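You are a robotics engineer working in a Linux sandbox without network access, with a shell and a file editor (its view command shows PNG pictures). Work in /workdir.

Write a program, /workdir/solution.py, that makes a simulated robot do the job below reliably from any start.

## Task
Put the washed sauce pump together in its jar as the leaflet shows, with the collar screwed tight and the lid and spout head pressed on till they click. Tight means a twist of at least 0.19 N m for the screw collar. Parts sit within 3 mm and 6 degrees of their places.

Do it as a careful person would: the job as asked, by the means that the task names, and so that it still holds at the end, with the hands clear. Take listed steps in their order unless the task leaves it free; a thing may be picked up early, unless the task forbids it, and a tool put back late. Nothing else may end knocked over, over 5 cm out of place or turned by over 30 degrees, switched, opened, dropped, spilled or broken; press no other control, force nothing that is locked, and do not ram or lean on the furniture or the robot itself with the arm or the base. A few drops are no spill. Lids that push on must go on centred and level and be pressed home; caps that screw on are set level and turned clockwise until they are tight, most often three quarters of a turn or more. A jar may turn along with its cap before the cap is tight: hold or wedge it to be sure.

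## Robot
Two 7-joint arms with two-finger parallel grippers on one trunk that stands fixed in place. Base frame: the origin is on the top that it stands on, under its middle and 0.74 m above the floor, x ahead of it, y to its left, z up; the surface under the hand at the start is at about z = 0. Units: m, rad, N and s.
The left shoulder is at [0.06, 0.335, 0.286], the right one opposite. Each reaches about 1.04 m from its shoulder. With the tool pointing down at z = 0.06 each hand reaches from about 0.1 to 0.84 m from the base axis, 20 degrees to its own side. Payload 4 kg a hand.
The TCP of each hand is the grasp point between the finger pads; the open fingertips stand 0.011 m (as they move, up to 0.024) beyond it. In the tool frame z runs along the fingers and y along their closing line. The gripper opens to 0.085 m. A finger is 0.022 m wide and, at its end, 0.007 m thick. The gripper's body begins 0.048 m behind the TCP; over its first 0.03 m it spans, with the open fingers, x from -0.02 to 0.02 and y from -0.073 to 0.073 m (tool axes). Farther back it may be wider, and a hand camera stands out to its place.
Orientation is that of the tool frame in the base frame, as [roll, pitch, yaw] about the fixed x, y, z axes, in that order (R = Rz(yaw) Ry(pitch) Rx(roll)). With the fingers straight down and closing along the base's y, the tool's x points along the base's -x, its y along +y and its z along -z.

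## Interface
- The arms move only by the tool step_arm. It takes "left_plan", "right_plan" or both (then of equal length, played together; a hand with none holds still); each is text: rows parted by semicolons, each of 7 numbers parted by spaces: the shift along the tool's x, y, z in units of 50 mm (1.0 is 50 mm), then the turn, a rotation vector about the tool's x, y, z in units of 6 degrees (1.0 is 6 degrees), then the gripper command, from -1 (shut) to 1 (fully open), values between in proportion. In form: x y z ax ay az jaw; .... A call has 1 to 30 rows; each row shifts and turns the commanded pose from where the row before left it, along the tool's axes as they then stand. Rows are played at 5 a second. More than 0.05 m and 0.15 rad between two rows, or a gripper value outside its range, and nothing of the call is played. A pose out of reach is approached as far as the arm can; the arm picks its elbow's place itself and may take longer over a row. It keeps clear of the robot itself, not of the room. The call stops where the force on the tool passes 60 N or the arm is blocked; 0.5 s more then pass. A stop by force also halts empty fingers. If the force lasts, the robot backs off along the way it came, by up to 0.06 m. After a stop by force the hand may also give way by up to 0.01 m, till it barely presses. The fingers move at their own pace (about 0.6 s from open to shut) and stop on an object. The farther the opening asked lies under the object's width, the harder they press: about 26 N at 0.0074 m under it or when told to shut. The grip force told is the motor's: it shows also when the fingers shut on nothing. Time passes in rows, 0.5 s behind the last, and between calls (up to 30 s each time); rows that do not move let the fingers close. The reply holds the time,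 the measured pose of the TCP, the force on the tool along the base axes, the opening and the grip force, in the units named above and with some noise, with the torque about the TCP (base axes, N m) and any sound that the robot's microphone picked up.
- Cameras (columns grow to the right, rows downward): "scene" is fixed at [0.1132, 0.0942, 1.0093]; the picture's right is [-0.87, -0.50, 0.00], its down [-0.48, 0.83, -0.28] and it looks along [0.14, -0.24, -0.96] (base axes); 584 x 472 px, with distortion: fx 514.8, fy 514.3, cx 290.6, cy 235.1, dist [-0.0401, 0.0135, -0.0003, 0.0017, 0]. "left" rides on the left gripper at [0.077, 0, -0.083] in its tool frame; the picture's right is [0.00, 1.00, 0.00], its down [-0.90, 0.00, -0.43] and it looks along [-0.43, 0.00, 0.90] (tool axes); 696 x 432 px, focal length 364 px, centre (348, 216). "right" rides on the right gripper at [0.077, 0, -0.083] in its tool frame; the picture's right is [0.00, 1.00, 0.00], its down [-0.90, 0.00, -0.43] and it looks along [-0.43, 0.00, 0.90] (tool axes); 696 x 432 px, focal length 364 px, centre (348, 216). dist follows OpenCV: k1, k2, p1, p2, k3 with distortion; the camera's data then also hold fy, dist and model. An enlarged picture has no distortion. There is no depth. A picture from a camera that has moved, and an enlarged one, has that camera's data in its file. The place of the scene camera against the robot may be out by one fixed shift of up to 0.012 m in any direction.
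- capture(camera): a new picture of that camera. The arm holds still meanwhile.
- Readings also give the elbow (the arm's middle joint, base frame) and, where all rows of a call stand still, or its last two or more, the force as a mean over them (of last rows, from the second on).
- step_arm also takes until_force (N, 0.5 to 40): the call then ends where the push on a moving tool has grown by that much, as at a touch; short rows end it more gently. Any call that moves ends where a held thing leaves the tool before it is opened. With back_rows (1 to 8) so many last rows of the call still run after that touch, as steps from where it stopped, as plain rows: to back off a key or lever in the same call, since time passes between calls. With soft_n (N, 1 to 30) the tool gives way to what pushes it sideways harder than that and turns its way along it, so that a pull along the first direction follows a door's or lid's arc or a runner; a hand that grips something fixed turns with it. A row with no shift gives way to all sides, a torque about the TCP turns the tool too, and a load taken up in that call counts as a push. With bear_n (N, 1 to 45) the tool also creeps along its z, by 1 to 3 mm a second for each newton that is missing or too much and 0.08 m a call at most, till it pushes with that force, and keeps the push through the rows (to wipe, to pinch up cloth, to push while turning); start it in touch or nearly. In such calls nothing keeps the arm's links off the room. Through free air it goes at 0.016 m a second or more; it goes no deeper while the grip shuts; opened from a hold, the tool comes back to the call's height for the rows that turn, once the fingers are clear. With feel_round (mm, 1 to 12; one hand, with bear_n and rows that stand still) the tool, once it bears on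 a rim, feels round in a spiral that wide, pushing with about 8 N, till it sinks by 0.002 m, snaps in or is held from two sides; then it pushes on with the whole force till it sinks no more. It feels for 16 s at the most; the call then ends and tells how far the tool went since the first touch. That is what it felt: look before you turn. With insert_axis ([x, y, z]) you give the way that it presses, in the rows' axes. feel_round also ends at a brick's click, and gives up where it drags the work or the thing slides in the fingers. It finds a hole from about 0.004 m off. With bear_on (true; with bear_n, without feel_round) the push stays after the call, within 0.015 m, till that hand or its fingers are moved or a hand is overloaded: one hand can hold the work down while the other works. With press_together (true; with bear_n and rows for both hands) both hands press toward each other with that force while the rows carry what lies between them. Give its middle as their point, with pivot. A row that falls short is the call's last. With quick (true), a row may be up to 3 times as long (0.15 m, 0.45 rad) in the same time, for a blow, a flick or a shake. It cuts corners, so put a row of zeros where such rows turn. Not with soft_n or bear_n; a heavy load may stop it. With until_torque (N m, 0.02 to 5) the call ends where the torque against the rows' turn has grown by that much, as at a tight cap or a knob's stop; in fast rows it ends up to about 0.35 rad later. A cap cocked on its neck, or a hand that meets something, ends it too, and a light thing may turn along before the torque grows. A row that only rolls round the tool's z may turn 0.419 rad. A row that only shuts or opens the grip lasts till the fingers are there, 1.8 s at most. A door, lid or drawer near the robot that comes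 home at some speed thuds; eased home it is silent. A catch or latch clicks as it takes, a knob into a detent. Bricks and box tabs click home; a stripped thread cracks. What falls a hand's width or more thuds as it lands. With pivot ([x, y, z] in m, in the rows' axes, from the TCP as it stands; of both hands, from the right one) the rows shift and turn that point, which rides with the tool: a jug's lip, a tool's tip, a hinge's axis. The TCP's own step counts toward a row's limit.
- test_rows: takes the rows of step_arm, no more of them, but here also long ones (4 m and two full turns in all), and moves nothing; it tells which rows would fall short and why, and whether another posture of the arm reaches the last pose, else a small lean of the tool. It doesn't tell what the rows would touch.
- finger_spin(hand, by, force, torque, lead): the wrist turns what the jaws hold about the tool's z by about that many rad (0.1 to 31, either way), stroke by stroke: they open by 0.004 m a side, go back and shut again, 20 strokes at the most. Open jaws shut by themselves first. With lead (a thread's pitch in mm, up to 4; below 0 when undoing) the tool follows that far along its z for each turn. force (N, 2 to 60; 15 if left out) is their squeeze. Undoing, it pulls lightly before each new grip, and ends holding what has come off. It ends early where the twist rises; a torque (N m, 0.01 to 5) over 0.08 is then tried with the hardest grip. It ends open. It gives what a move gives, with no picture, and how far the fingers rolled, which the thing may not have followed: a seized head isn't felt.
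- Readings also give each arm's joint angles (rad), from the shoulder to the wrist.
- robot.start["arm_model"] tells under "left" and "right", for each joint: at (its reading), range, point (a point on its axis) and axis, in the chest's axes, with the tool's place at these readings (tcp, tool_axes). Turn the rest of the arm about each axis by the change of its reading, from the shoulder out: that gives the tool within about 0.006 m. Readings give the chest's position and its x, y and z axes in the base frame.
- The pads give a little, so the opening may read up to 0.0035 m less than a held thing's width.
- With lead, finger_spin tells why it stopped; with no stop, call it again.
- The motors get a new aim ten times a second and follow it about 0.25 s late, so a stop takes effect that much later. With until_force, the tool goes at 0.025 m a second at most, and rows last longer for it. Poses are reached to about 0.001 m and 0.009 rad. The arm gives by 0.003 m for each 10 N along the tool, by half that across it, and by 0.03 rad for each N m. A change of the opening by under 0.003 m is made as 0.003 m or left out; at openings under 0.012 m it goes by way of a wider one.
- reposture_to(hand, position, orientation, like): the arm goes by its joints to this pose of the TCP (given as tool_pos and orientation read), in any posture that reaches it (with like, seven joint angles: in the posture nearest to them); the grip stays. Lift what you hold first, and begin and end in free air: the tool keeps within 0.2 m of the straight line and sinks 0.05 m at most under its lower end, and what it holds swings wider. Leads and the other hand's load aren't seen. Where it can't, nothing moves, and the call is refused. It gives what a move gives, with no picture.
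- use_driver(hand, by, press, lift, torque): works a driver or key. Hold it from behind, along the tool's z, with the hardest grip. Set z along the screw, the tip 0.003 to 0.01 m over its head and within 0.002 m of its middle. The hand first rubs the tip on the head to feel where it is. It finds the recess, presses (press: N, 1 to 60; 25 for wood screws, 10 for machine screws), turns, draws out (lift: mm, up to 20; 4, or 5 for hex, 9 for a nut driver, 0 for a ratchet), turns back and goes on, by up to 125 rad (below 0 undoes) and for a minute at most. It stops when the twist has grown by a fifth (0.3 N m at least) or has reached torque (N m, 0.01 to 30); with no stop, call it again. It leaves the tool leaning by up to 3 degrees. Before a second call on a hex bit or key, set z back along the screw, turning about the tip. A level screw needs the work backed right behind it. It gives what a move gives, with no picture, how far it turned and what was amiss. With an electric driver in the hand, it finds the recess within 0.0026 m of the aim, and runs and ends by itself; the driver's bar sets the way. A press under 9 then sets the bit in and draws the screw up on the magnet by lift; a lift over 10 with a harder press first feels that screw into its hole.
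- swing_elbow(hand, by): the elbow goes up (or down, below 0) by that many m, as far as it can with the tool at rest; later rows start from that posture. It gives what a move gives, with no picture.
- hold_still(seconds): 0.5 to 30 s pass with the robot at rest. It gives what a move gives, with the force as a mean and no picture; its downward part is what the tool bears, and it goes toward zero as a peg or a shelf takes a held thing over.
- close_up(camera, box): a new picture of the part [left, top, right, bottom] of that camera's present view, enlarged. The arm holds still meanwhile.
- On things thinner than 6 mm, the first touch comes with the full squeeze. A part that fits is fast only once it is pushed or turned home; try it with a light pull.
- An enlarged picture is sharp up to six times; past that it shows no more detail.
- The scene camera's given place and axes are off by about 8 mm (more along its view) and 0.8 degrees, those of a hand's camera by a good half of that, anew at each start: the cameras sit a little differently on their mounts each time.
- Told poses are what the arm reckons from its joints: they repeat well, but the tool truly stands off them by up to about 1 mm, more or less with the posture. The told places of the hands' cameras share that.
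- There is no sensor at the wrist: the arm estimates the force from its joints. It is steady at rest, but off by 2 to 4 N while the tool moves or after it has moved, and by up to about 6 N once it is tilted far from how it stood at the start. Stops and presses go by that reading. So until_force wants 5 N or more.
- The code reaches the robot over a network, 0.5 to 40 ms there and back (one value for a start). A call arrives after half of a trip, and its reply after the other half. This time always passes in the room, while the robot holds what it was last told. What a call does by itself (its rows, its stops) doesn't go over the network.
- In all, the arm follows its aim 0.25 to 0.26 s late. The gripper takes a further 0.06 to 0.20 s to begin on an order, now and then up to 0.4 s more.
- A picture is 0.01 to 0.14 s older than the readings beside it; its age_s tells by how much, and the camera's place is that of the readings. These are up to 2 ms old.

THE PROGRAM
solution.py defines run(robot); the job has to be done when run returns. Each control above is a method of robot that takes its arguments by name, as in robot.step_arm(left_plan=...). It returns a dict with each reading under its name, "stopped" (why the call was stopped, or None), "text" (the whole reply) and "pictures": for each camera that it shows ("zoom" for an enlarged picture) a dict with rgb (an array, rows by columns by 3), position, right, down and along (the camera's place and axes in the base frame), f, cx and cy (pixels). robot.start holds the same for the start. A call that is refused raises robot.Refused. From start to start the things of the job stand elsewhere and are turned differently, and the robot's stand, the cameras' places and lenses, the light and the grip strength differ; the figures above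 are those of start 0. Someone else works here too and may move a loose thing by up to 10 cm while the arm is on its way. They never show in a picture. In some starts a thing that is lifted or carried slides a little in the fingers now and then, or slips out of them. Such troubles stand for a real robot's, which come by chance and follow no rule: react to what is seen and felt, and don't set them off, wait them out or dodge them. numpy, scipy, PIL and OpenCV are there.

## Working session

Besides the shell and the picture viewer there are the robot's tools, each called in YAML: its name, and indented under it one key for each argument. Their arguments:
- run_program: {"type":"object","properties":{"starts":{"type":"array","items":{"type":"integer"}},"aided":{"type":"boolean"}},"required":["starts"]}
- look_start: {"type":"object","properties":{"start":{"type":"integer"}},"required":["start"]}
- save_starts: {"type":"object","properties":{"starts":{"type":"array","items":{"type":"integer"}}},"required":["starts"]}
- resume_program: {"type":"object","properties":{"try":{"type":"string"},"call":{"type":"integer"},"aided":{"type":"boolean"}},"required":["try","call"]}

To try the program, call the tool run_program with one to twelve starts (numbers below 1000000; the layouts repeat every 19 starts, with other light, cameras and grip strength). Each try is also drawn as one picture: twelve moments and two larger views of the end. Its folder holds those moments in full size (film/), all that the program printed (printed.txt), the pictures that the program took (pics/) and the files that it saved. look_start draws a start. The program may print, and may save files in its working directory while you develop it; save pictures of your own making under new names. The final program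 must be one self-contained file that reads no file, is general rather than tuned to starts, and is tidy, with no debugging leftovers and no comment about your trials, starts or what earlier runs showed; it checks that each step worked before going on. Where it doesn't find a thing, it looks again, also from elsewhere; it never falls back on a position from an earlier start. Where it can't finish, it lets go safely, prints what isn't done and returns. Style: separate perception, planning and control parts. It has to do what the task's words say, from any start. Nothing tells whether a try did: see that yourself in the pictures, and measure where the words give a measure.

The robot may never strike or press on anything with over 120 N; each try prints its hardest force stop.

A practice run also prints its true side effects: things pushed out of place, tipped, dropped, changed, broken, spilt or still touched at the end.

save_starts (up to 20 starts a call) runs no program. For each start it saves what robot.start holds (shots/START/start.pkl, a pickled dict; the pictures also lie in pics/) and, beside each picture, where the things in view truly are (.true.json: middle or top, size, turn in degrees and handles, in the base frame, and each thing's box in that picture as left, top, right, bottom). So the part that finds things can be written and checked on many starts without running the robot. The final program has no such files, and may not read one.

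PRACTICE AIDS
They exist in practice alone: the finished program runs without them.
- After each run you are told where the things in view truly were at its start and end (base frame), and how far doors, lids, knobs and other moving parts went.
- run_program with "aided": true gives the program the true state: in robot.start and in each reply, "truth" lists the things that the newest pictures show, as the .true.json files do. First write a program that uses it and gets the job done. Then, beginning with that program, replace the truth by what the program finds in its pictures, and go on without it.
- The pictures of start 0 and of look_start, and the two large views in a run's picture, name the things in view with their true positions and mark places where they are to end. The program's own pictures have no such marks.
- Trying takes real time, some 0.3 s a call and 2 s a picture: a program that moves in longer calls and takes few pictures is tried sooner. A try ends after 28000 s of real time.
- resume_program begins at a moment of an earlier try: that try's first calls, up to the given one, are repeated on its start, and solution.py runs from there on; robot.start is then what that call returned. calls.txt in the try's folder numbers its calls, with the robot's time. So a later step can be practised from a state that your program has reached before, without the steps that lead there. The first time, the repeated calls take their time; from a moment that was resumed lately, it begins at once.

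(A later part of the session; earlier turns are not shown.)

```bash
cd /workdir && cat src/30_edges.py src/35_finding.py
```

```text
# ======================================================================================
# Perception: fitting the shapes to the edges and colours of a picture
# ======================================================================================

EDGE_LEVEL = 4.0        # an edge this many times as strong as the picture's grain counts half
SLACK = 1.5 * MM        # how far views from two postures of an arm may disagree
COLOURS = dict(         # least and greatest tint, measured from that of the table
    grey=((-0.8, -0.12), (-0.15, 0.12)), plain=((-0.8, -0.12), (0.3, 0.12)),
    blue=((-9, -9), (-0.7, 9)), yellow=((0, 0.15), (9, 9)), red=((0, -9), (9, -0.15)))


def sample(image, pixels):
    return cv2.remap(image, np.asarray(pixels, np.float32), None, cv2.INTER_LINEAR)


class Picture:
    """A picture and the maps that are drawn from it, which are blank where it is not shown.

    The maps are large, so only the latest few of all pictures are kept.
    """

    def __init__(self, rgb, table_tint, shown=True):
        self.rgb, self.table_tint, self.shown = np.ascontiguousarray(rgb), table_tint, shown

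    def tint(self):
        """Red against blue and green against both, whatever the brightness, measured from the table's tint."""
        red, green, blue = cv2.split(np.log(cv2.GaussianBlur(self.rgb.astype(np.float32), (0, 0), 1.0) + 8))
        return cv2.merge([red - blue, green - (red + blue) / 2]) - np.float32(self.table_tint)

    @lru_cache(8)
    def gradients(self):
        """The products xx, xy and yy of the gradient, as multiples of the picture's grain."""
        image = cv2.GaussianBlur(np.log(self.rgb.astype(np.float32) + 25), (0, 0), 0.9)
        gx, gy = (cv2.Scharr(image, cv2.CV_32F, *order, scale=1 / 32) for order in ((1, 0), (0, 1)))
        xx, xy, yy = (sum(cv2.split(product)) for product in (gx * gx, gx * gy, gy * gy))
        scale = np.float32(self.shown / np.clip(np.median((xx + yy)[::3, ::3]), 0.003 ** 2, 0.012 ** 2))
        return cv2.merge([xx * scale, xy * scale, yy * scale])

    @lru_cache(14)
    def directions(self, blur):
        """The edges' directions, as doubled angles, spread over blur pixels."""
        xx, xy, yy = cv2.split(self.gradients())
        total = xx + yy + EDGE_LEVEL ** 2
        return cv2.GaussianBlur(cv2.merge([(xx - yy) / total, 2 * xy / total]), (0, 0), blur)

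    @lru_cache(16)
    def coloured(self, colour):
        """1 where the picture has this colour and -1 where it has another."""
        return np.where(cv2.inRange(self.tint(), *COLOURS[colour]), 1, -1).astype(np.float32) * self.shown


class View:
    """A picture with the pose of its camera. Screens are the (shape, pose) that may stand in the way."""

    def __init__(self, shot, pose, table_tint=0.0):
        self.picture, self.pose, self.screens = Picture(shot["rgb"], table_tint), pose, []
        self.focal = float(shot["f"])
        self.centre = np.array([shot["cx"], shot["cy"]]) - 0.5
        self.size = np.array(self.picture.rgb.shape[1::-1])

    @property
    def eye(self):
        return self.pose[:3, 3]

    def behind(self, screens):
        """The same view with these screens."""
        view = copy(self)
        view.screens = list(screens)
        return view

    def corrected(self, correction):
        """The same view from a camera that sits a little differently on its mount."""
        view = copy(self)
        view.pose = self.pose @ correction
        return view

    def cleared(self, height):
        """The same view with no edges or colours left where its screens hide a level top."""
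        columns, rows = np.meshgrid(*(np.arange(2, size, 4) for size in self.size))
        hidden = self.hidden(self.on_plane(np.column_stack([columns.ravel(), rows.ravel()]), height + MM))
        hidden = cv2.dilate(hidden.reshape(rows.shape).astype(np.uint8), np.ones((3, 3), np.uint8))
        view = self.behind([])
        view.picture = Picture(self.picture.rgb, self.picture.table_tint,
                               cv2.resize(hidden, self.size, interpolation=cv2.INTER_NEAREST) == 0)
        return view

    def pixels(self, local):
        return local[..., :2] / np.maximum(local[..., 2:], 1e-3) * self.focal + self.centre

    def project(self, points):
        return self.pixels(transform(inverse(self.pose), points))

    def project_shifted(self, points, shifts):
        """The pixels of the points, one row for each shift."""
        local = transform(inverse(self.pose), points).astype(np.float32)
        moves = (shifts @ self.pose[:3, :3]).astype(np.float32)
        scale = self.focal / np.maximum(local[:, 2] + moves[:, 2:], 1e-3)
        return cv2.merge([(local[:, i] + moves[:, i, None]) * scale + float(self.centre[i]) for i in (0, 1)])

    def on_plane(self, pixels, height):
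        """Where the rays through these pixels meet a level plane."""
        slopes = (pixels - self.centre) / self.focal
        rays = np.column_stack([slopes, np.ones(len(slopes))]) @ self.pose[:3, :3].T
        return self.eye + rays * (height - self.eye[2]) / np.minimum(rays[:, 2:], -1e-3)

    def pixel_size(self, point):
        return np.linalg.norm(point - self.eye) / self.focal

    def covers(self, points):
        pixels = self.project(points)
        return np.all((pixels > 3) & (pixels < self.size - 4), axis=-1)

    def hidden(self, points):
        return hidden_from(self.eye, points, self.screens)

    def shows(self, points):
        return self.covers(points) & ~self.hidden(points)


def visible_edges(shape, pose, view, spacing):
    """The shape's edges that nothing hides: points in its own frame and normals in the picture."""
    points, tangents = shape.edges(transform(inverse(pose), view.eye), spacing)
    seen = ~view.hidden(transform(pose, points))
    points, tangents = points[seen], tangents[seen]
    along = unit(view.project(transform(pose, points + 1e-4 * tangents)) - view.project(transform(pose, points)))
    return points, along[:, ::-1] * [1, -1]


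@dataclass
class Matches:
    """Edge points of a shape and the edges of a picture that lie next to them."""
    view: View
    points: np.ndarray
    normals: np.ndarray
    pixels: np.ndarray
    weights: np.ndarray

    def misses(self, camera_from_shape):
        """How far each point is from its edge, in m at the point."""
        local = transform(camera_from_shape, self.points)
        return ((self.view.pixels(local) - self.pixels) * self.normals).sum(axis=1) * local[:, 2] / self.view.focal

    def residuals(self, camera_from_shape, scale):
        """Misses whose squares grow slowly beyond the scale, so that stray edges count for little."""
        misses = self.misses(camera_from_shape)
        weights = self.weights * 40 / max(self.weights.sum(), 20)
        return np.sign(misses) * np.sqrt(weights * np.log1p((misses / scale) ** 2))


def match_edges(shape, pose, view, reach, spacing=1.2 * MM):
    """Looks across each visible edge point, reach metres either way, for the picture's nearest clear edge."""
    points, normals = visible_edges(shape, pose, view, spacing)
    covered = view.covers(transform(pose, points))
    points, normals = points[covered], normals[covered]
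    if len(points) == 0:
        return Matches(view, points, normals, normals, np.zeros(0))
    span = max(reach / view.pixel_size(transform(pose, points).mean(axis=0)), 1.5)
    offsets = np.arange(-np.ceil(span) - 1, np.ceil(span) + 2)
    start = view.project(transform(pose, points))
    xx, xy, yy = cv2.split(sample(view.picture.gradients(), start[:, None] + offsets[:, None] * normals[:, None]))
    nx, ny = normals[:, :1], normals[:, 1:]
    energy = np.maximum(xx * nx * nx + 2 * xy * nx * ny + yy * ny * ny, 0)
    strength = np.sqrt(energy)
    before, middle, after = strength[:, :-2], strength[:, 1:-1], strength[:, 2:]
    clear = (energy / (xx + yy + 1e-6)) ** 4 * energy / (energy + EDGE_LEVEL ** 2)
    merit = clear[:, 1:-1] * ((middle > before) & (middle >= after))
    rows = np.arange(len(points))
    best = np.argmax(merit * np.exp(-0.5 * (offsets[1:-1] / (0.7 * span)) ** 2), axis=1)
    b, m, a = before[rows, best], middle[rows, best], after[rows, best]
    offset = offsets[1:-1][best] + np.clip(0.5 * (a - b) / np.maximum(2 * m - a - b, 1e-6), -0.5, 0.5)
    return Matches(view, points, normals, start + offset[:, None] * normals, merit[rows, best])


@dataclass
class Fit:
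    """Where a thing was found, and the share of its visible edges that the picture bears out."""
    pose: np.ndarray
    support: float


def judge(thing, pose, views):
    """How well the views bear out that the thing is at the pose."""
    surface, merits, colours = transform(pose, thing.shape.surface), [], []
    for view in views:
        tolerance = max(0.4 * MM, thing.shape.radius / 100, 1.2 * view.pixel_size(thing.middle(pose)))
        found, shown = match_edges(thing.shape, pose, view, tolerance), surface[view.shows(surface)]
        if len(found.points) >= 15 and len(shown):
            merits.extend(found.weights * (np.abs(found.misses(inverse(view.pose) @ pose)) < tolerance))
            colours.extend(sample(view.picture.coloured(thing.colour), view.project(shown[:, None])) > 0)
    return Fit(pose, float(np.mean(merits) * min(np.mean(colours) / thing.share, 1)) if merits else 0.0)


def refine(thing, pose, views, frame, spread, reach):
    """Moves the thing onto edges within reach. Spread tells how free each shift and turn in the frame is."""
    def unpack(values):
        nudges = [make_pose((x, y, 0)) for x, y in SLACK * values[6:].reshape(-1, 2)]
        return displaced(pose, values[:6] * spread, frame), [views[0], *map(View.corrected, views[1:], nudges)]

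    def residuals(values):
        moved, nudged = unpack(values)
        return np.concatenate([found.residuals(inverse(view.pose) @ moved, scale / 2)
                               for view, found in zip(nudged, matches)] + [values])

    values = np.zeros(4 + 2 * len(views))
    for scale in np.geomspace(reach, max(reach / 8, 0.3 * MM), 4):
        moved, nudged = unpack(values)
        matches = [match_edges(thing.shape, moved, view, scale) for view in nudged]
        values = least_squares(residuals, values, max_nfev=8).x
    return judge(thing, *unpack(values))


def edge_scores(thing, pose, view, shifts, blur):
    """For each shifted copy of the pose, a rough score of its edges that forgives errors of blur metres."""
    points, normals = visible_edges(thing.shape, pose, view, max(2.5 * MM, blur))
    if len(points) < 8:
        return np.zeros(len(shifts))
    level = round(np.log(blur / view.pixel_size(thing.middle(pose))) / np.log(1.3))
    directions = view.picture.directions(1.3 ** max(level, 0))
    doubled = np.stack([normals[:, 0] ** 2 - normals[:, 1] ** 2, 2 * normals[:, 0] * normals[:, 1]], axis=1)
    found = (sample(directions, view.project_shifted(transform(pose, points), batch)).reshape(len(batch), -1)
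             for batch in np.array_split(shifts, len(shifts) // 800 + 1))
    return np.concatenate([rows @ doubled.ravel().astype(np.float32) for rows in found]) / len(points)


def search(thing, pose, views, shifts, blur):
    scores = np.mean([edge_scores(thing, pose, view, shifts, blur) for view in views], axis=0)
    return Fit(shifted(pose, shifts[np.argmax(scores)]), float(scores.max()))


def best_of(fits):
    return max(fits, key=lambda fit: fit.support)


def lattice(reach, step, directions=(AHEAD, LEFT)):
    """Shifts along the directions, as far as reach either way."""
    run = np.arange(-np.ceil(reach / step), np.ceil(reach / step) + 1) * step
    return np.array(list(product(run, repeat=len(directions)))) @ np.array(directions)


def turns_of(thing, pose, step, reach=np.pi):
    """The pose and its turns about the vertical that differ by step metres at the thing's rim."""
    period = 2 * np.pi if abs(pose[2, 2]) < 0.99 else thing.period
    rim = np.linalg.norm((transform(pose, thing.shape.surface) - thing.middle(pose))[:, :2], axis=1).max()
    reach = min(reach, period / 2)
    count = int(np.ceil(reach * rim / step))
    angles = np.linspace(-reach, reach, 2 * count + 1)[int(0 < period == 2 * reach):]
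    return [turned(pose, angle, thing.middle(pose)) for angle in angles]
def glance(thing, pose, views, shifts):
    """Like search, over several wide views, where it also counts that the thing stands out by its colour."""
    totals, counts = np.zeros((2, len(shifts)))
    for view in views:
        pixels = view.project_shifted(transform(pose, thing.shape.samples), shifts)
        coloured = view.picture.coloured(thing.colour)
        inside = sample(coloured, pixels)
        shares = (inside != 0).mean(axis=1)
        counts += shares
        likely = (inside > 0).mean(axis=1) > 0.1 + 0.25 * shares
        if likely.any():
            around = sample(coloured, 2 * pixels[likely] - pixels[likely].mean(axis=1)[:, None])
            totals[likely] += ((around < 0).mean(axis=1) - (inside[likely] < 0).mean(axis=1)) / 2 * shares[likely]
            totals[likely] += edge_scores(thing, pose, view, shifts[likely], 0.6 * thing.coarse_step)
    scores = totals / (counts + 0.5)
    return Fit(shifted(pose, shifts[np.argmax(scores)]), float(scores.max()))


def rate(thing, pose, views):
    """How well wide views, taken together, bear out that the thing is near the pose. None if they cannot tell."""
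    shares = np.array([view.shows(transform(pose, thing.shape.samples)).mean() for view in views])
    clearest = [i for i in np.argsort(-shares)[:3] if shares[i] > 0.4]
    if shares[clearest].sum() < 0.75:
        return None
    fits = [fit_resting(thing, pose, views[i], 8 * MM) for i in clearest]
    looks = [glance(thing, fit.pose, [views[i]], np.zeros((1, 3))).support for i, fit in zip(clearest, fits)]
    return Fit(best_of(fits).pose, float(np.mean([fit.support for fit in fits]) + np.mean(looks)) / 2)


def scan(thing, lies, views, region, height=0.0):
    """The places, the best first, where wide views show the thing in one of these lies on a level top."""
    tile, places, cleared = 0.12, [], [view.cleared(height) for view in views]
    shifts = lattice(tile / 2, thing.coarse_step)
    poses = [pose for lie in lies for pose in turns_of(thing, raised(lie, height), 2.5 * thing.coarse_step,
                                                     thing.swing)]
    for x, y in product(*(np.arange(low, high, tile) + tile / 2 for low, high in region)):
        points = thing.middle(poses[0]) + (x, y, 0) + shifts
        near = [view for view in cleared if view.covers(points).any()]
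        if any(sample(view.picture.coloured(thing.colour), view.project(points[None])).max() > 0 for view in near):
            places += [glance(thing, shifted(pose, (x, y, 0)), near, shifts) for pose in poses]
    return distinct(thing, filter(None, (rate(thing, fit.pose, views) for fit in distinct(thing, places)[:4])))


def distinct(thing, fits):
    """The fits, the best first, without those that lie right next to a better one."""
    kept = []
    for fit in sorted(fits, key=lambda fit: -fit.support):
        middle = thing.middle(fit.pose)
        if fit.support > 0 and all(np.linalg.norm(middle - thing.middle(other.pose)) > 0.01 for other in kept):
            kept.append(fit)
    return kept


def settle(thing, pose, views, reach):
    """Refines the pose of a thing that may slide, turn and roll, but that keeps its height and its tilt."""
    axis = pose[:3, 2]
    if abs(axis[2]) > 0.7:
        frame, spread = make_pose(thing.middle(pose)), (0.01, 0.01, 0.4 * MM, 0.003, 0.003, 0.5)
    else:
        frame = upright(*thing.middle(pose), np.arctan2(axis[1], axis[0]))
        spread = (0.01, 0.01, 0.4 * MM, 0.5 * (thing.period > 0), 0.005, 0.2)
    return refine(thing, pose, views, frame, spread, reach)


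def fit_resting(thing, guess, view, reach):
    """The best fit, within reach of the guess, of a thing that rests in the same way."""
    step = max(reach / 8, MM)
    swing = np.pi if thing.shape.radius < 0.04 else 1.5 * reach / thing.shape.radius
    rough = best_of(search(thing, pose, [view], lattice(reach, step), step)
                    for pose in turns_of(thing, guess, 3 * step, swing)).pose
    return best_of(settle(thing, pose, [view], 2 * step) for pose in (guess, rough))


def fit_loose(thing, guess, views, reach):
    """The best fit near the guess of a thing that may lie in any way, even on or against another one."""
    step = max(thing.shape.radius / 14, 2 * MM)
    foot = np.append(thing.middle(guess)[:2], thing.shape.heights(guess)[0])
    shifts = np.vstack([lattice(reach, step) + height * UP for height in np.arange(0, 0.021, step)])

    def best_in(lies):
        rough = [search(thing, shifted(pose, foot), views, shifts, step)
                 for lie in lies for pose in turns_of(thing, lie, 3 * step)]
        return best_of(refine(thing, fit.pose, views, make_pose(thing.middle(fit.pose)), 3 * [0.005] + 3 * [0.2],
                              2 * step) for fit in sorted(rough, key=lambda fit: -fit.support)[:8])

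    free = best_in(thing.lies)
    if thing.sure / 4 < free.support < thing.sure:
        free = best_of([free, best_in(thing.leanings)])
    grounded = best_of(settle(thing, thing.on_table(free.pose @ upright(0, 0, slide)), views, 3 * MM)
                       for slide in (0, -8 * MM, 8 * MM))
    return grounded if grounded.support > 0.9 * free.support else free


def fit_held(thing, guess, view, pads):
    """The best fit of a thing that may have slid down or swung between the pads, whose frame is given."""
    slides = np.outer(np.arange(-4, 21) * MM, -guess[:3, 2])
    swung = [displaced(guess, (0, 0, 0, 0, angle, 0), pads) for angle in np.linspace(-0.2, 0.2, 17)]
    rough = best_of(search(thing, pose, [view], slides, MM) for pose in swung).pose
    return best_of(refine(thing, pose, [view], pads, (0.7 * MM, 0.5 * MM, 5 * MM, 0.01, 0.05, 0.03), 2 * MM)
                   for pose in (guess, rough))


def fit_threaded(thing, guess, view, rise):
    """The best fit of a thing that stands on the upright axis of the guess, up to rise above it."""
    angles = np.linspace(-0.3, 0.3, 13) if thing.period else [0]
    rough = [best_of(search(thing, raised(turned(guess, angle), height), [view], lattice(MM, MM), MM)
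                     for angle in angles) for height in np.arange(0, rise, 2 * MM)]
    spread = (0.5 * MM, 0.5 * MM, 5 * MM, 0.02, 0.02, 0.2)
    return best_of(refine(thing, fit.pose, [view], make_pose(thing.top(fit.pose)), spread, 2 * MM)
                   for fit in sorted(rough, key=lambda fit: -fit.support)[:4])


def covers_dark(barrel, view, radius, height):
    """Whether something bright hides this circle of the barrel's black valve seat, in a view down its bore."""
    def brightness(radius, height):
        circle = np.array([radius * heading(angle) + height * UP for angle in np.linspace(0, 2 * np.pi, 48)])
        return np.median(sample(view.picture.rgb, view.project(transform(barrel, circle))[None]))

    return brightness(radius, height) > 0.7 * brightness(0.013, 0.1)


def calibrate(thing, guess, views):
    """The correction of a camera's mount, and the pose of a thing on the table, that explain all its views."""
    spread = np.array([0.005, 0.005, 0.005, 0.008, 0.008, 0.008, 0.02, 0.02, 0.0005, 0.002, 0.002, 0.1])

    def unpack(values):
        steps = values * spread
        return make_pose(steps[:3], turn(steps[3:6])), displaced(guess, steps[6:], guess)

    def residuals(values):
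        correction, pose = unpack(values)
        return np.concatenate([found.residuals(inverse(view.pose @ correction) @ pose, scale / 2)
                               for view, found in zip(views, matches)] + [values])

    values, matches, shifts = np.zeros(12), [], lattice(0.024, 3 * MM, np.eye(3))
    for view in views:
        rough = best_of(search(thing, pose, [view], shifts, 2.5 * MM) for pose in turns_of(thing, guess, 5 * MM, 0.05))
        alone = refine(thing, rough.pose, [view], rough.pose, (0.02, 0.02, 0.02, 0.015, 0.015, 0.1), 4 * MM)
        matches.append(match_edges(thing.shape, alone.pose, view, MM))
    for scale, reach in zip(np.array([10, 3, 1.5, 0.8, 0.4]) * MM, np.array([3, 1.5, 0.8, 0.4, 0.4]) * MM):
        values = least_squares(residuals, values, max_nfev=10).x
        correction, pose = unpack(values)
        matches = [match_edges(thing.shape, pose, view.corrected(correction), reach) for view in views]
    return correction, Fit(pose, float(np.median([judge(thing, pose, [view.corrected(correction)]).support
                                                  for view in views])))


def face_label(jar, views):
    """The jar's pose, turned by quarters so that its -y wall is the one with the most print on it.

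    Grazing views count for little, and a wall that none shows ranks between a blank and a printed one.
    """
    across, up = np.meshgrid(np.arange(-36, 36, 0.5) * MM, np.arange(47, 60) * MM)
    wall = np.column_stack([across.ravel(), np.full(across.size, -0.0603), up.ravel()])

    def print_on(pose):
        points, amounts, weights = transform(pose, wall), [0.025], [1e-4]
        for view in views:
            squareness = unit(view.eye - points.mean(axis=0)) @ -pose[:3, 1]
            if squareness > 0.1 and view.shows(points).all():
                shades = np.log(sample(view.picture.rgb, view.project(points).reshape(*up.shape, 2))[..., 1] + 10.0)
                amounts.append(cv2.morphologyEx(shades, cv2.MORPH_BLACKHAT, np.ones((1, 13), np.uint8)).mean())
                weights.append(min(squareness, 0.3) ** 4)
        return np.average(amounts, weights=weights)

    return max((turned(jar, quarter * np.pi / 2) for quarter in range(4)), key=print_on)


class Camera:
    """The camera on one hand. Its pose follows from that of the tool, read at rest."""

    def __init__(self, robot, arm):
        self.robot, self.arm, self.calibrated = robot, arm, False
        picture = robot.start["pictures"][arm.side]
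        axes = Rotation.from_matrix(np.column_stack([picture[axis] for axis in ("right", "down", "along")]))
        self.mount = inverse(arm.pose) @ make_pose(picture["position"], axes.as_matrix())
        self.lens = View(picture, np.eye(4))

    def capture(self):
        self.arm.settle()
        return self.robot.capture(camera=self.arm.side)["pictures"][self.arm.side]

    @cached_property
    def table_tint(self):
        """How the table under the hand looks to this camera."""
        view = View(self.capture(), self.arm.pose @ self.mount)
        table = lattice(0.15, 0.01) + self.arm.pose[:3, 3] * (1, 1, 0)
        return np.median(sample(view.picture.tint(), view.project(table[None, view.covers(table)]))[0], axis=0)

    def look(self):
        return View(self.capture(), self.arm.pose @ self.mount, self.table_tint)

    def zoom(self, points, margin):
        """An enlarged view of the points, with margin metres to spare around them."""
        self.arm.settle()
        pose = self.arm.pose @ self.mount
        local = transform(inverse(pose), points)
        pixels, spare = self.lens.project(local), margin / self.lens.pixel_size(local.mean(axis=0))
        low, high = np.clip([pixels.min(axis=0) - spare, pixels.max(axis=0) + spare], 0, self.lens.size)
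        size = self.lens.size * max(*(high - low) / self.lens.size, 1 / 6)
        corner = np.clip((low + high - size) / 2, 0, self.lens.size - size)
        box = [int(value) for value in (*corner, *(corner + size))]
        return View(self.robot.close_up(camera=self.arm.side, box=box)["pictures"]["zoom"], pose, self.table_tint)
```

```bash
cd /workdir && cat src/50_planning.py src/60_control.py
```

```text
# ======================================================================================
# Planning: where the hands can go, and how a part is best taken and put down
# ======================================================================================

SIDES = dict(left=1, right=-1)
UPPER_ARM, FOREARM, WRIST = 0.4207, 0.3144, 0.3095
JOINT_SIGNS = dict(left=np.array([-1, 1, 1, 1, 1, 1, 1]), right=np.array([1, 1, -1, 1, -1, 1, -1]))
WALLS = (0.72, 0.65)    # how near the walls of the nook may be, ahead and to the sides
OTHER_HAND = -0.3       # how far over to the other side a hand may go
TRAVEL_HEIGHT = 0.32    # an empty hand passes over everything at this height
PAD = 0.008             # a part is held this far behind the fingertips
MOST_LEAN = 1.1         # how far from plumb the hand may lean
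YAWS = np.arange(24) * np.pi / 12


def shoulder(side):
    return np.array([0.06, 0.3354 * SIDES[side], 0.2859])


def joints_for(side, pose):
    """The joint angles that bring the tool to the pose with the elbow up."""
    span = pose[:3, 3] - WRIST * pose[:3, 2] - shoulder(side)
    swing = np.arctan2(span[1], span[0])
    elbow = np.arccos(np.clip((span @ span - UPPER_ARM ** 2 - FOREARM ** 2) / (2 * UPPER_ARM * FOREARM), -1, 1))
    lean = np.arctan2(np.hypot(*span[:2]), span[2])
    lean -= np.arctan2(FOREARM * np.sin(elbow), UPPER_ARM + FOREARM * np.cos(elbow))
    wrist = turn([0, -lean - elbow, 0]) @ turn([0, 0, -swing]) @ pose[:3, :3] @ np.diag([-1, -1, 1])
    twist = np.arctan2(wrist[1, 2], wrist[0, 2])
    wrist = turn([0, 0, -twist]) @ wrist
    bend, roll = np.arctan2(wrist[0, 2], wrist[2, 2]), np.arctan2(wrist[1, 0], wrist[1, 1])
    return np.array([swing, lean, 0, elbow, twist, bend, roll]) * JOINT_SIGNS[side]


def leeway(side, pose):
    """How far the arm is from its limits, a flip of its wrist, the walls and the other arm; below 0 it is barred."""
    swing, _, _, elbow, twist, bend, roll = np.abs(joints_for(side, pose))
    unflipped = bend * (np.cos(twist) + np.sin(twist))
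    spots = transform(pose, [(0, 0, -0.02), (0.05, 0, -0.1), (0, 0, -WRIST)])[:, :2] * (1, SIDES[side])
    from_other_arm = np.linalg.norm(spots - shoulder("right")[:2], axis=1).min()
    room = min(np.min(WALLS - spots) - 0.055, from_other_arm - 0.135, spots[:, 1].min() - OTHER_HAND)
    return min(elbow - 0.3, 2.53 - elbow, 2.04 - bend, 2.7 - roll, 2.2 - swing, unflipped, 5 * room)


def strain(side, pose):
    """A cost for working at the pose and straight above it; infinite where the arm cannot."""
    least, roll = min(leeway(side, pose), leeway(side, overhead(pose))), joints_for(side, pose)[6]
    if least < 0.04 or abs(joints_for(side, overhead(pose))[6] - roll) > 2:
        return np.inf
    return 3 * max(0.2 - least, 0) + 0.12 * abs(roll) + 3 * max(-SIDES[side] * pose[1, 3], 0)


def overhead(pose):
    return raised(pose, max(TRAVEL_HEIGHT - pose[2, 3], 0))


def clearance(pose, boxes, obstacles):
    """The least gap, up to 3 cm, between boxes that ride on the tool and the obstacles, which are points."""
    local = transform(inverse(pose), obstacles)
    around = Box(np.min([box.low for box in boxes], axis=0), np.max([box.high for box in boxes], axis=0))
    local = local[around.gap(local) < 0.03]
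    return min(box.gap(local).min(initial=0.03) for box in boxes)


def lowest_point(pose, boxes):
    return transform(pose, np.vstack([box.corners for box in boxes]))[:, 2].min()


def lookouts(side, far=False):
    """Poses from which a hand's camera sees its half of the table; the first is where the hand waits."""
    places = [(0.33, 0.44, -90, 0), (0.33, 0.2, -90, 0), (0.33, 0.0, -90, 0), (0.33, 0.1, 0, 15)]
    if far:
        places += [(0.34, 0.3, 90, 0), (0.48, 0.45, 60, 0), (0.26, 0.52, 180, 0), (0.3, 0.12, 180, 0)]
    sign = SIDES[side]
    return [tool_pose((x, sign * y, 0.38), sign * np.radians(yaw), np.radians(pitch)) for x, y, yaw, pitch in places]


def calibration_poses(side, jar):
    """Poses that show the jar from all round, from near by and from farther off."""
    facing = np.arctan2(*(shoulder(side) - jar[:3, 3])[1::-1])
    rolls = np.array([-2.35, -0.8, 0.8, 2.35]) * SIDES[side]
    far = [tool_pose(jar[:3, 3] + TRAVEL_HEIGHT * UP - 0.1 * heading(yaw), yaw) for yaw in facing + rolls]
    near = [tool_pose(jar[:3, 3] + 0.17 * UP, yaw) for yaw in facing - rolls]
    return [pose for pose in far + near if leeway(side, pose) > 0]


def viewpoint(side, joints, points, screens, obstacles, eyes):
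    """A pose high over the points from which the hand's camera sees them well, and not as the eyes did; or None."""
    target, hand = points.mean(axis=0), hand_boxes(0.085)

    def cost(pose):
        if leeway(side, pose) < 0.04 or clearance(pose, hand, obstacles) < 0.025:
            return np.inf
        eye = transform(pose, HAND_CAMERA)
        likeness = sum(max(0.55 - np.linalg.norm(unit(eye - target) - unit(other - target)), 0) for other in eyes)
        return (10 * hidden_from(eye, points, screens).mean() + 8 * likeness + 6 * (1 + pose[2, 2])
                + 0.2 * np.abs(joints_for(side, pose) - joints).max() + min(strain(side, pose), 3))

    poses = [tool_pose(target + (TRAVEL_HEIGHT - target[2]) * (UP - np.tan(pitch) * heading(yaw)), yaw, pitch)
             for yaw in YAWS[::2] for pitch in (0, 0.3, 0.6, -0.6)]
    best = min(poses, key=cost)
    return best if np.isfinite(cost(best)) else None


def fingers_down(side, roll, point, spot):
    """The pose with the fingers straight down, and the wrist near this roll, that has a spot of the tool at a point."""
    poses = [tool_pose(point, yaw) @ make_pose(-spot) for yaw in YAWS]
    best = min(poses, key=lambda pose: strain(side, pose) + 0.3 * abs(joints_for(side, pose)[6] - roll))
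    if np.isinf(strain(side, best)):
        raise Trouble("the hand cannot stand straight over it")
    return best


@dataclass
class Grasp:
    """A way to take a part."""
    part: Part
    side: str
    tool: np.ndarray
    place: float            # where the pads meet the part, along its axis
    width: float            # what the fingers close on
    opening: float          # how wide they come
    cost: float

    def is_like(self, other):
        return (self.side == other.side and distance(self.tool, other.tool) < 0.012
                and angle_between(self.tool, other.tool) < 0.3)


def approaches(part, pose):
    """Ways to come at the part as it lies: the place along its axis, its width there, the tool's turn and a cost."""
    def rotation(yaw, pitch):
        return tool_pose(np.zeros(3), yaw, pitch)[:3, :3]

    axis, steep = pose[:3, 2], np.linspace(-0.78, 0.78, 7)
    if is_standing(pose):
        for yaw, pitch in product(YAWS, (0, 0.2, 0.35, 0.5, 0.7, -0.2, -0.35, -0.6)):
            cost = 3 * abs(pitch) + 0.5 * (pitch < 0)
            yield part.hold + PAD, part.width, turn_onto(UP, axis) @ rotation(yaw, pitch), cost
    elif is_overturned(pose):
        for place, yaw, pitch in product(part.places, YAWS[::2], steep):
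            yield place, part.waist, turn_onto(-UP, axis) @ rotation(yaw, pitch), abs(pitch)
    else:
        along, length = np.arctan2(axis[1], axis[0]), 2 * part.thing.shape.middle[2]
        for yaw, pitch in product((along, along + np.pi), steep):
            for (rank, place), bank in product(enumerate(part.places), (0, -0.2, 0.2, -0.4, 0.4)):
                yield place, part.waist, turn(bank * axis) @ rotation(yaw, pitch), abs(pitch) + 4 * abs(bank) + rank / 2
            if length < 0.06:
                by_the_ends = turn_onto(heading(along), axis) @ rotation(yaw + np.pi / 2, pitch)
                yield length / 2, length, by_the_ends, abs(pitch) + 4


def grasps(part, pose, obstacles):
    """The ways to take the part from above where it lies, the cheapest first."""
    body, found = transform(pose, part.thing.shape.surface), []
    floor = pose[2, 3] + part.hold if is_standing(pose) else body[:, 2].min() + MM
    obstacles = obstacles[np.linalg.norm(obstacles[:, :2] - pose[:2, 3], axis=1) < 0.45]
    for place, width, rotation, cost in approaches(part, pose):
        aimed = make_pose(transform(pose, place * UP), rotation) @ make_pose((PAD - fingertip(width)) * UP)
        upward = unit(UP - rotation[2, 1] * rotation[:, 1])
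        bite = np.abs(upward @ rotation) @ (0.011, 0, PAD)
        for spare in (0.02, 0.01, 0.006):
            hand = hand_boxes(width + spare)
            retreat = max(floor - lowest_point(aimed, hand[4:] + hand_boxes(width)[4:]), 0) / upward[2]
            tool = shifted(aimed, retreat * upward)
            strains = {side: strain(side, tool) for side in SIDES}
            if np.isinf(min(strains.values())) or clearance(tool, hand_boxes(width + 8 * MM), body) < 1.5 * MM:
                break
            gap = min(clearance(raised(tool, height), hand, obstacles) for height in (0, 0.03, 0.06, 0.1))
            if gap > 1.5 * MM and lowest_point(tool, hand[:4]) > 8 * MM and bite - retreat > 2.5 * MM:
                total = cost + 200 * max(0.012 - gap, 0) + 100 * (0.02 - spare)
                found += [Grasp(part, side, tool, place, width, width + spare, total + strains[side]) for side in SIDES]
                if gap > 0.012:
                    break
    return sorted((grasp for grasp in found if np.isfinite(grasp.cost)), key=lambda grasp: grasp.cost)


def loaded_hand(grasp, hold):
    """Boxes round the hand and the part that it holds."""
    body = transform(hold, grasp.part.thing.shape.surface)
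    return hand_boxes(grasp.width) + [Box(body.min(axis=0), body.max(axis=0))]


def plan_transfer(options, pose, goals_for, obstacles, lift=0.0):
    """The cheapest of the grasps, and the tool's pose at the goal; or None.

    goals_for(grasp) gives (the part's pose, a cost). The hand has to be free from lift above the goal upwards.
    """
    best, least = None, np.inf
    for grasp in options:
        side, hold, hand = grasp.side, inverse(grasp.tool) @ pose, hand_boxes(grasp.opening)
        for goal, cost in goals_for(grasp) if grasp.cost < least else ():
            tool = goal @ inverse(hold)
            drop = max(2 * MM - lowest_point(tool, hand), 0)
            cost += grasp.cost + 100 * drop
            if cost >= least or drop > grasp.part.may_drop:
                continue
            tool = raised(tool, drop)
            cost += strain(side, tool) + 0.2 * abs(joints_for(side, tool)[6] - joints_for(side, grasp.tool)[6])
            if (cost < least and all(clearance(raised(tool, lift + height), hand, obstacles) > 5 * MM
                                     for height in (0, 0.05, 0.1))
                    and route(side, raised(grasp.tool, 0.03), raised(tool, 0.03), loaded_hand(grasp, hold), obstacles)):
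                best, least = (grasp, tool), cost
    return best


def plan_insertion(part, pose, options, obstacles, jar, top):
    """A transfer to the jar, whose parts so far reach up to top. The spout is to point over the label."""
    height = max(part.seat, top - part.hold)
    quarters = [turned(raised(jar, height), quarter * np.pi / 2) for quarter in range(4)]
    if part.name == "spout":
        goals = zip(quarters, (0, 6, 6, 6))
    elif part.name == "lid":
        goals = zip(quarters, (0, 0, 0, 0))
    else:
        goals = ((upright(*jar[:2, 3], height, yaw), 0) for yaw in YAWS[::2])
    goals = list(goals)
    return plan_transfer(options, pose, lambda grasp: goals, obstacles, lift=0.02)


def free_places(thing, lie, near, obstacles):
    """Poses on the table that leave room round the thing in this lie, with a cost for the way there."""
    low = cKDTree(obstacles[:, :2])
    for spot, yaw in product(product(np.arange(0.2, 0.57, 0.06), np.arange(-0.48, 0.49, 0.06)), YAWS[::2]):
        pose = upright(*spot, 0, yaw) @ lie
        room = low.query(transform(pose, thing.shape.samples)[:, :2])[0].min()
        if room > 0.03:
            yield pose, 3 * ground_distance(pose, near) + 20 * max(0.06 - room, 0)


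def plan_righting(part, pose, options, obstacles):
    """A transfer that stands a fallen part up on a free spot, or that lays an overturned one on its side."""
    standing = list(free_places(part.thing, part.thing.lies[0], pose, obstacles))

    def goals_for(grasp):
        if is_overturned(pose):
            rotations = [turn(sign * np.pi / 2 * grasp.tool[:3, 1]) for sign in (-1, 1)]
        else:
            rotations = [turn_onto(pose[:3, 2], UP)]
        for rotation in rotations:
            lean = np.arccos(-rotation[2] @ grasp.tool[:3, 2])
            if lean < MOST_LEAN:
                lie = part.thing.shape.resting(rotation @ pose[:3, :3])
                yield from ((place @ lie, cost + 2 * lean ** 2) for place, cost in standing)

    return plan_transfer(options, pose, goals_for, obstacles)


def plan_shift(part, pose, options, obstacles):
    """A transfer that leaves the part as it lies, but elsewhere: in the open, where it can be stood up."""
    lie = part.thing.on_table(pose)
    lie = shifted(lie, -part.thing.middle(lie) * (1, 1, 0))
    goals = []
    for goal, cost in free_places(part.thing, lie, pose, obstacles):
        axis = goal[:3, 2]
        pitch = 0 if is_standing(goal) else -0.78
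        tool = tool_pose(part.thing.middle(goal), np.arctan2(axis[1], axis[0]), pitch)
        if ground_distance(goal, pose) > 0.05 and clearance(tool, hand_boxes(0.085), obstacles) > 0.01:
            goals.append((goal, cost + 2 * min(strain(side, tool) for side in SIDES)))
    goals = sorted(goals, key=lambda goal: goal[1])[:100]
    return plan_transfer(options, pose, lambda grasp: goals, obstacles)


def route(side, start, end, boxes, obstacles):
    """Poses that lead from over the start to over the end at the lowest safe height, or None."""
    twist = wrap(np.arctan2(*end[1::-1, 1]) - np.arctan2(*start[1::-1, 1]))
    for spin in (twist, twist - np.copysign(2 * np.pi, twist)):
        for height in np.arange(max(start[2, 3], end[2, 3]), 0.45, 0.015):
            first, last = raised(start, height - start[2, 3]), turned(raised(end, height - end[2, 3]), -spin)
            count = int(max(distance(first, last) / 0.015, (angle_between(first, last) + abs(spin)) / 0.12)) + 2
            path = [turned(blend(first, last, share), share * spin) for share in np.linspace(0, 1, count)]
            if any(leeway(side, pose) < 0 for pose in path):
                break
            if all(clearance(pose, boxes, obstacles) > 0.025 for pose in path):
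                return path
    return None


def lowest_release(tool, hand, obstacles, reach):
    """How far, up to reach, the tool can sink from this pose before the hand comes too near anything."""
    for depth in np.arange(0, reach, MM):
        if clearance(raised(tool, -depth - MM), hand, obstacles) < 1.5 * MM:
            return depth
    return reach

# ======================================================================================
# Control
# ======================================================================================

class Arm:
    """One arm: its latest readings, the pose that it was last sent to, and its moves."""
    ROW_SHIFT, ROW_TURN, ROWS_PER_CALL, TURN_PER_CALL = 0.05, np.radians(6), 30, 0.9
    WIDEST, CAREFUL_BELOW = 0.085, 0.2

    def __init__(self, robot, side, sounds):
        self.robot, self.side, self.sounds = robot, side, sounds
        self.read(robot.start)
        self.aim, self.asked_opening = self.pose, min(self.opening, self.WIDEST)

    @property
    def roll(self):
        return self.joints[6]

    def read(self, reply):
        """Takes in a reply. Returns why its call was stopped, or None."""
        rotation = Rotation.from_euler("xyz", reply[f"{self.side}_orientation"]).as_matrix()
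        self.pose = make_pose(reply[f"{self.side}_tool_pos"], rotation)
        self.force = np.array(reply[f"{self.side}_force"])
        self.twist = reply[f"{self.side}_ft_torque"][2]
        self.joints = np.array(reply[f"{self.side}_joint angles"])
        self.elbow = reply[f"{self.side}_elbow"]
        self.opening = reply[f"{self.side}_opening"]
        self.sounds += re.findall("snap|pop", " ".join(re.findall("heard:.*", reply["text"])))
        self.at_rest = False
        return reply["stopped"]

    def row(self, start, end):
        step = inverse(start) @ end
        numbers = [*step[:3, 3] / self.ROW_SHIFT, *rotvec_of(step[:3, :3]) / self.ROW_TURN,
                   2 * self.asked_opening / self.WIDEST - 1]
        return " ".join(f"{number:.6f}" for number in numbers)

    def tuck_elbow(self):
        """A turning hand makes the elbow stray. This lifts it again before it gets near a wall."""
        if abs(self.joints[2]) > 0.3 and abs(self.elbow[1]) > WALLS[1] - 0.16:
            self.read(self.robot.swing_elbow(hand=self.side, by=0.3))

    def follow(self, poses, **options):
        """Plays one row for each pose. Returns why it stopped early, or None."""
        while poses:
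            self.tuck_elbow()
            turns = np.cumsum([angle_between(a, b) for a, b in zip([self.aim, *poses], poses[:self.ROWS_PER_CALL])])
            count = np.count_nonzero(turns < self.TURN_PER_CALL)
            part, poses = [self.aim, *poses[:count]], poses[count:]
            plan = "; ".join(self.row(a, b) for a, b in zip(part, part[1:]))
            reply = self.robot.step_arm(**{f"{self.side}_plan": plan}, **options)
            stopped = self.read(reply) or ("it is out of reach" if "out of reach" in reply["text"] else None)
            self.aim = self.pose if stopped else part[-1]
            if stopped or distance(self.pose, self.aim) > 0.012:
                return stopped or "the arm is held back"
        return None

    def line(self, goals, step):
        poses = []
        for start, end in zip([self.aim, *goals], goals):
            count = int(max(distance(start, end) / step - 1e-6, angle_between(start, end) / 0.13)) + 1
            poses += [blend(start, end, (i + 1) / count) for i in range(count)]
        return poses

    def move(self, *goals, step=0.03, rest=0):
        """Goes straight from goal to goal by step metres a row, then stays there for rest rows."""
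        stopped = self.follow(self.line(goals, step) + [goals[-1]] * rest)
        if stopped:
            raise Trouble(stopped)

    def feel(self, goal, force, step=5 * MM):
        """Goes straight for the goal till the push has grown by force. Returns whether it was stopped."""
        return bool(self.follow(self.line([goal], step), until_force=force))

    def trim(self, goal):
        """Makes up for what the tool stands off the goal that it was sent to."""
        for _ in range(2):
            self.settle()
            if distance(self.pose, goal) < 0.25 * MM and angle_between(self.pose, goal) < 0.003:
                break
            self.move(goal @ inverse(self.pose) @ self.aim)

    def descend(self, goal, step=0.03):
        """Comes down to the goal: briskly at first, and with care where things may stand."""
        careful = raised(goal, max(self.CAREFUL_BELOW - goal[2, 3], 0))
        if self.aim[2, 3] > careful[2, 3] + MM:
            self.move(careful, step=step)
        if distance(self.aim, goal) > 0.1 * MM and self.feel(goal, 10):
            raise Trouble("the hand met something on its way down")

    def rise(self):
        if self.aim[2, 3] < TRAVEL_HEIGHT - MM:
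            stopped = self.follow(self.line([overhead(self.aim)], 0.03))
            if self.pose[2, 3] < TRAVEL_HEIGHT - 0.03:
                raise Trouble(stopped)

    def swing(self, goal):
        """Goes to the goal by its joints. Returns False if the robot finds no way there."""
        try:
            stopped = self.read(self.robot.reposture_to(
                hand=self.side, position=goal[:3, 3].tolist(), like=joints_for(self.side, goal).tolist(),
                orientation=Rotation.from_matrix(goal[:3, :3]).as_euler("xyz").tolist()))
        except self.robot.Refused:
            return False
        self.aim = self.pose if stopped else goal
        if stopped:
            raise Trouble(stopped)
        return True

    def travel(self, goal):
        """Rises, swings over the table, if need be by a detour, and comes down to the goal."""
        self.rise()
        if not (self.swing(overhead(goal)) or self.swing(lookouts(self.side)[1]) and self.swing(overhead(goal))):
            raise Trouble("the arm finds no way there")
        self.descend(goal)

    def set_fingers(self, opening):
        self.asked_opening = float(np.clip(opening, 0, self.WIDEST))
        self.follow([self.aim] * 5)

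    def holds(self, width):
        return self.asked_opening == 0 and abs(self.opening - width) < 4.5 * MM

    def screw(self, angle, pitch, twist):
        """Turns what lies between the fingers clockwise, stroke by stroke. Returns whether the twist was reached."""
        stopped = self.read(self.robot.finger_spin(hand=self.side, by=angle, force=20, torque=twist, lead=pitch / MM))
        self.aim, self.asked_opening = self.pose, self.opening
        return "twist" in (stopped or "")

    def settle(self):
        if not self.at_rest:
            self.read(self.robot.hold_still(seconds=0.5))
            self.at_rest = True
```

```bash
cd /workdir && cat src/70_bench.py
```

```text
# ======================================================================================
# The job
# ======================================================================================

LIKELY = 0.2            # the least rating of a place in wide views
TABLE = ((-0.02, 0.82), (-0.72, 0.72))
WORKTOP = ((0.04, 0.64), (-0.6, 0.6))
FAR_EDGE = ((0.45, 0.8), (-0.36, 0.36))


class Bench:
    """The two hands with their cameras, what they have heard, and where they have seen the things."""

    def __init__(self, robot):
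        self.sounds, self.side, self.poses, self.stack = [], "right", {}, ["jar"]
        self.arms = {side: Arm(robot, side, self.sounds) for side in SIDES}
        self.cameras = {side: Camera(robot, arm) for side, arm in self.arms.items()}

    @property
    def arm(self):
        return self.arms[self.side]

    @property
    def camera(self):
        return self.cameras[self.side]

    @property
    def sides(self):
        """Both hands, the working one first."""
        return sorted(SIDES, key=lambda side: side != self.side)

    @property
    def top(self):
        """How high the jar and the parts in it reach."""
        return max(THINGS[name].shape.heights(self.poses[name])[1] for name in self.stack)

    def screens(self, *but):
        return FIXTURES + [(THINGS[name].bulk or THINGS[name].shape, pose) for name, pose in self.poses.items()
                           if name not in but]

    def obstacles(self, *but):
        return np.vstack([transform(pose, shape.surface) for shape, pose in self.screens(*but)])

    def neighbours(self, part):
        """The loose parts that lie next to this one, the nearest first."""
        body = cKDTree(transform(self.poses[part.name], part.thing.shape.surface))
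        gaps = [(body.query(transform(self.poses[other.name], other.thing.shape.samples))[0].min(), other)
                for other in PARTS if other.name in self.poses and other.name not in (part.name, *self.stack)]
        return [other for gap, other in sorted(gaps, key=lambda pair: pair[0]) if gap < 0.04]

    def use(self, side):
        """Makes this hand the working one, while the other waits out of the way."""
        if side != self.side:
            self.arm.travel(lookouts(self.side)[0])
            self.side = side

    def past_fingers(self, view):
        return view.behind([(Shape(*hand_boxes(self.arm.opening)[4:]), self.arm.pose)])

    def look(self):
        return self.past_fingers(self.camera.look())

    def zoom(self, name, pose, margin=0.012):
        """An enlarged view of the thing at the pose, behind all else that is known."""
        points = transform(pose, THINGS[name].shape.surface)
        open_to_view = ~hidden_from((self.arm.pose @ self.camera.mount)[:3, 3], points, self.screens(name))
        view = self.past_fingers(self.camera.zoom(points[open_to_view] if open_to_view.any() else points, margin))
        return view.behind(view.screens + self.screens(name))

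    def tour(self, far=False):
        """Wide views of the table from both hands."""
        views = []
        for side in self.sides:
            self.use(side)
            for pose in lookouts(side, far):
                self.arm.travel(pose)
                views.append(self.look())
        return views

    def is_over_jar(self, name):
        return name in self.poses and ground_distance(self.poses[name], self.poses["jar"]) < 0.02

    def place(self, name, pose):
        """Notes a thing's pose. The jar and its lid take along all that is in them."""
        if name in self.stack and name in self.poses:
            old = self.poses[name]
            quarter_turn = THINGS[name].period
            moved = upright(*pose[:2, 3], old[2, 3], yaw_of(old) + wrap(yaw_of(pose) - yaw_of(old), quarter_turn))
            self.poses.update({member: moved @ inverse(old) @ self.poses[member] for member in self.poses
                               if self.is_over_jar(member)})
        else:
            self.poses[name] = pose

    def add_to_stack(self, part):
        jar, yaw = self.poses["jar"], yaw_of(self.poses[part.name])
        self.poses[part.name] = upright(*jar[:2, 3], part.home, yaw - wrap(yaw - yaw_of(jar), np.pi / 2))
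        self.stack.append(part.name)

    def measure(self, name, guess, reach):
        """The fit of a resting thing near the guess, from where the hand is now."""
        return fit_resting(THINGS[name], guess, self.zoom(name, guess, reach + 0.004), reach)

    def inspect(self, name, guess):
        """Goes to look closely for a thing near the guess: at a loose one from two sides, at the jar from one.

        The fit counts for less where much of the thing is hidden, and for more while the camera is not yet true.
        """
        thing, screens, views = THINGS[name], self.screens(name, *self.stack[1:]), []
        points = transform(guess, thing.shape.samples)
        sideways = points[:, 1].mean()
        self.use(self.side if SIDES[self.side] * sideways > -0.05 else "left" if sideways > 0 else "right")
        for _ in range(1 if name in self.stack else 2):
            eyes = [view.eye for view in views]
            tool = viewpoint(self.side, self.arm.joints, points, screens, self.obstacles(), eyes)
            if tool is None:
                return Fit(guess, 0.0)
            self.arm.travel(tool)
            views.append(self.zoom(name, guess, 0.02))
        fit = fit_resting(thing, guess, *views, 0.014) if name in self.stack else fit_loose(thing, guess, views, 0.015)
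        hidden = min(hidden_from(view.eye, transform(fit.pose, thing.shape.samples), screens).mean() for view in views)
        return Fit(fit.pose, fit.support * min(1.4 * (1 - hidden), 1) * (1 if self.camera.calibrated else 1.3))

    def candidates(self, name, views, region):
        """Where the wide views may show the thing: on the table, or fallen onto the jar."""
        thing = THINGS[name]
        views = [view.behind(view.screens + self.screens(*(self.stack if name in self.stack else [name])))
                 for view in views]
        if name in self.stack:
            places = scan(thing, thing.lies, views, region, self.poses[name][2, 3] if name in self.poses else 0.0)
        else:
            shelf = 0.106 if "lid" in self.stack else 0.096
            places = scan(thing, thing.lies, views, region)
            places += scan(thing, thing.lies, views, np.add.outer(self.poses["jar"][:2, 3], (-0.06, 0.05)), shelf)
        return [fit.pose for fit in distinct(thing, places) if fit.support > LIKELY]

    def guesses(self, name):
        """Where to look for a thing: where it was last seen, then where ever wider searches may show it."""
        if name in self.poses:
            yield self.poses[name] if name in self.stack else THINGS[name].on_table(self.poses[name])
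        yield from self.candidates(name, [self.look()], WORKTOP)[:2]
        yield from self.candidates(name, self.tour(), WORKTOP)[:3]
        for _ in range(2):
            yield from self.candidates(name, self.tour(far=True), TABLE)[:3]

    def locate(self, name):
        """Finds a thing and notes its pose. A doubtful fit is only taken when no sure one turns up."""
        fits = []
        for guess in self.guesses(name):
            fits.append(self.inspect(name, guess))
            if fits[-1].support > THINGS[name].sure:
                break
        if not fits or best_of(fits).support < THINGS[name].credible:
            raise DeadEnd(f"the {name} is nowhere to be seen")
        self.place(name, best_of(fits).pose)

    def locate_stack(self):
        self.locate("lid" if "lid" in self.stack else "jar")

    def find_threaded(self, part):
        """Whether a part that was last known to be over the jar now sits on its axis; notes its pose if so."""
        if not self.is_over_jar(part.name):
            return False
        roll = self.arm.roll
        pose = self.look_along_axis(part, roll)
        if pose is None:
            self.locate_stack()
            pose = self.look_along_axis(part, roll - np.copysign(np.pi / 2, roll))
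        if pose is not None:
            self.poses[part.name] = pose
        return pose is not None

    def look_along_axis(self, part, roll):
        """The pose of the part on the jar's axis or in the barrel's bore, or None; seen with this roll of the wrist."""
        last = self.poses[part.name]
        home = upright(*self.poses["jar"][:2, 3], part.home, yaw_of(last))
        top = home[:3, 3] + (max(part.thing.shape.heights(last)[1], self.top) - part.home) * UP
        if part.covers:
            self.arm.travel(fingers_down(self.side, roll, top + 0.15 * UP, self.camera.mount[:3, 3]))
            return home if covers_dark(self.poses["barrel"], self.zoom(part.name, home), *part.covers) else None
        self.arm.travel(fingers_down(self.side, roll, top + 0.06 * UP, np.zeros(3)))
        self.arm.set_fingers(Arm.WIDEST)
        rise = max(last[2, 3] - part.home, 0)
        view = self.zoom(part.name, raised(home, min(rise, 0.01)), 0.012 + rise / 2)
        fit = fit_threaded(part.thing, home, view, rise + 3 * MM)
        return fit.pose if fit.support > part.thing.credible else None

    def review(self, views, *but):
        """Brings the places of the loose things up to date, as far as the wide views can tell."""
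        for name, thing in THINGS.items():
            if name in self.stack or name in but:
                continue
            screened = [view.behind(view.screens + self.screens(name)) for view in views]
            known = name in self.poses
            if known and (rate(thing, self.poses[name], screened) or Fit(None, 1)).support > LIKELY / 2:
                continue
            if known or len(views) > 1:
                places = scan(thing, thing.lies if known else thing.lies[:1], screened,
                              FAR_EDGE if name == "leaflet" else WORKTOP)
                if places and places[0].support > LIKELY:
                    self.poses[name] = places[0].pose

    def survey(self):
        """Finds the jar, sets both cameras true on it, and then finds all else."""
        self.use("left")
        self.arm.travel(lookouts("left")[0])
        self.locate("jar")
        jar_views = [view for side in self.sides for view in self.calibrate_camera(side)]
        views = self.tour()
        self.review(views)
        jar_views = [view.behind(view.screens + self.screens("jar")) for view in jar_views + views]
        self.poses["jar"] = face_label(self.poses["jar"], jar_views)

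    def calibrate_camera(self, side):
        """Finds how this hand's camera truly sits. Returns the views of the jar that this took."""
        for _ in range(3):
            self.use(side)
            views = []
            for pose in calibration_poses(side, self.poses["jar"]):
                self.arm.travel(pose)
                views.append(self.zoom("jar", self.poses["jar"], 0.02))
            correction, fit = calibrate(THINGS["jar"], self.poses["jar"], views)
            if fit.support > 0.55:
                self.camera.mount, self.camera.calibrated = self.camera.mount @ correction, True
                self.place("jar", fit.pose)
                return [view.corrected(correction) for view in views]
            self.locate("jar")
        raise DeadEnd(f"the {side} hand's views of the jar do not agree")
```

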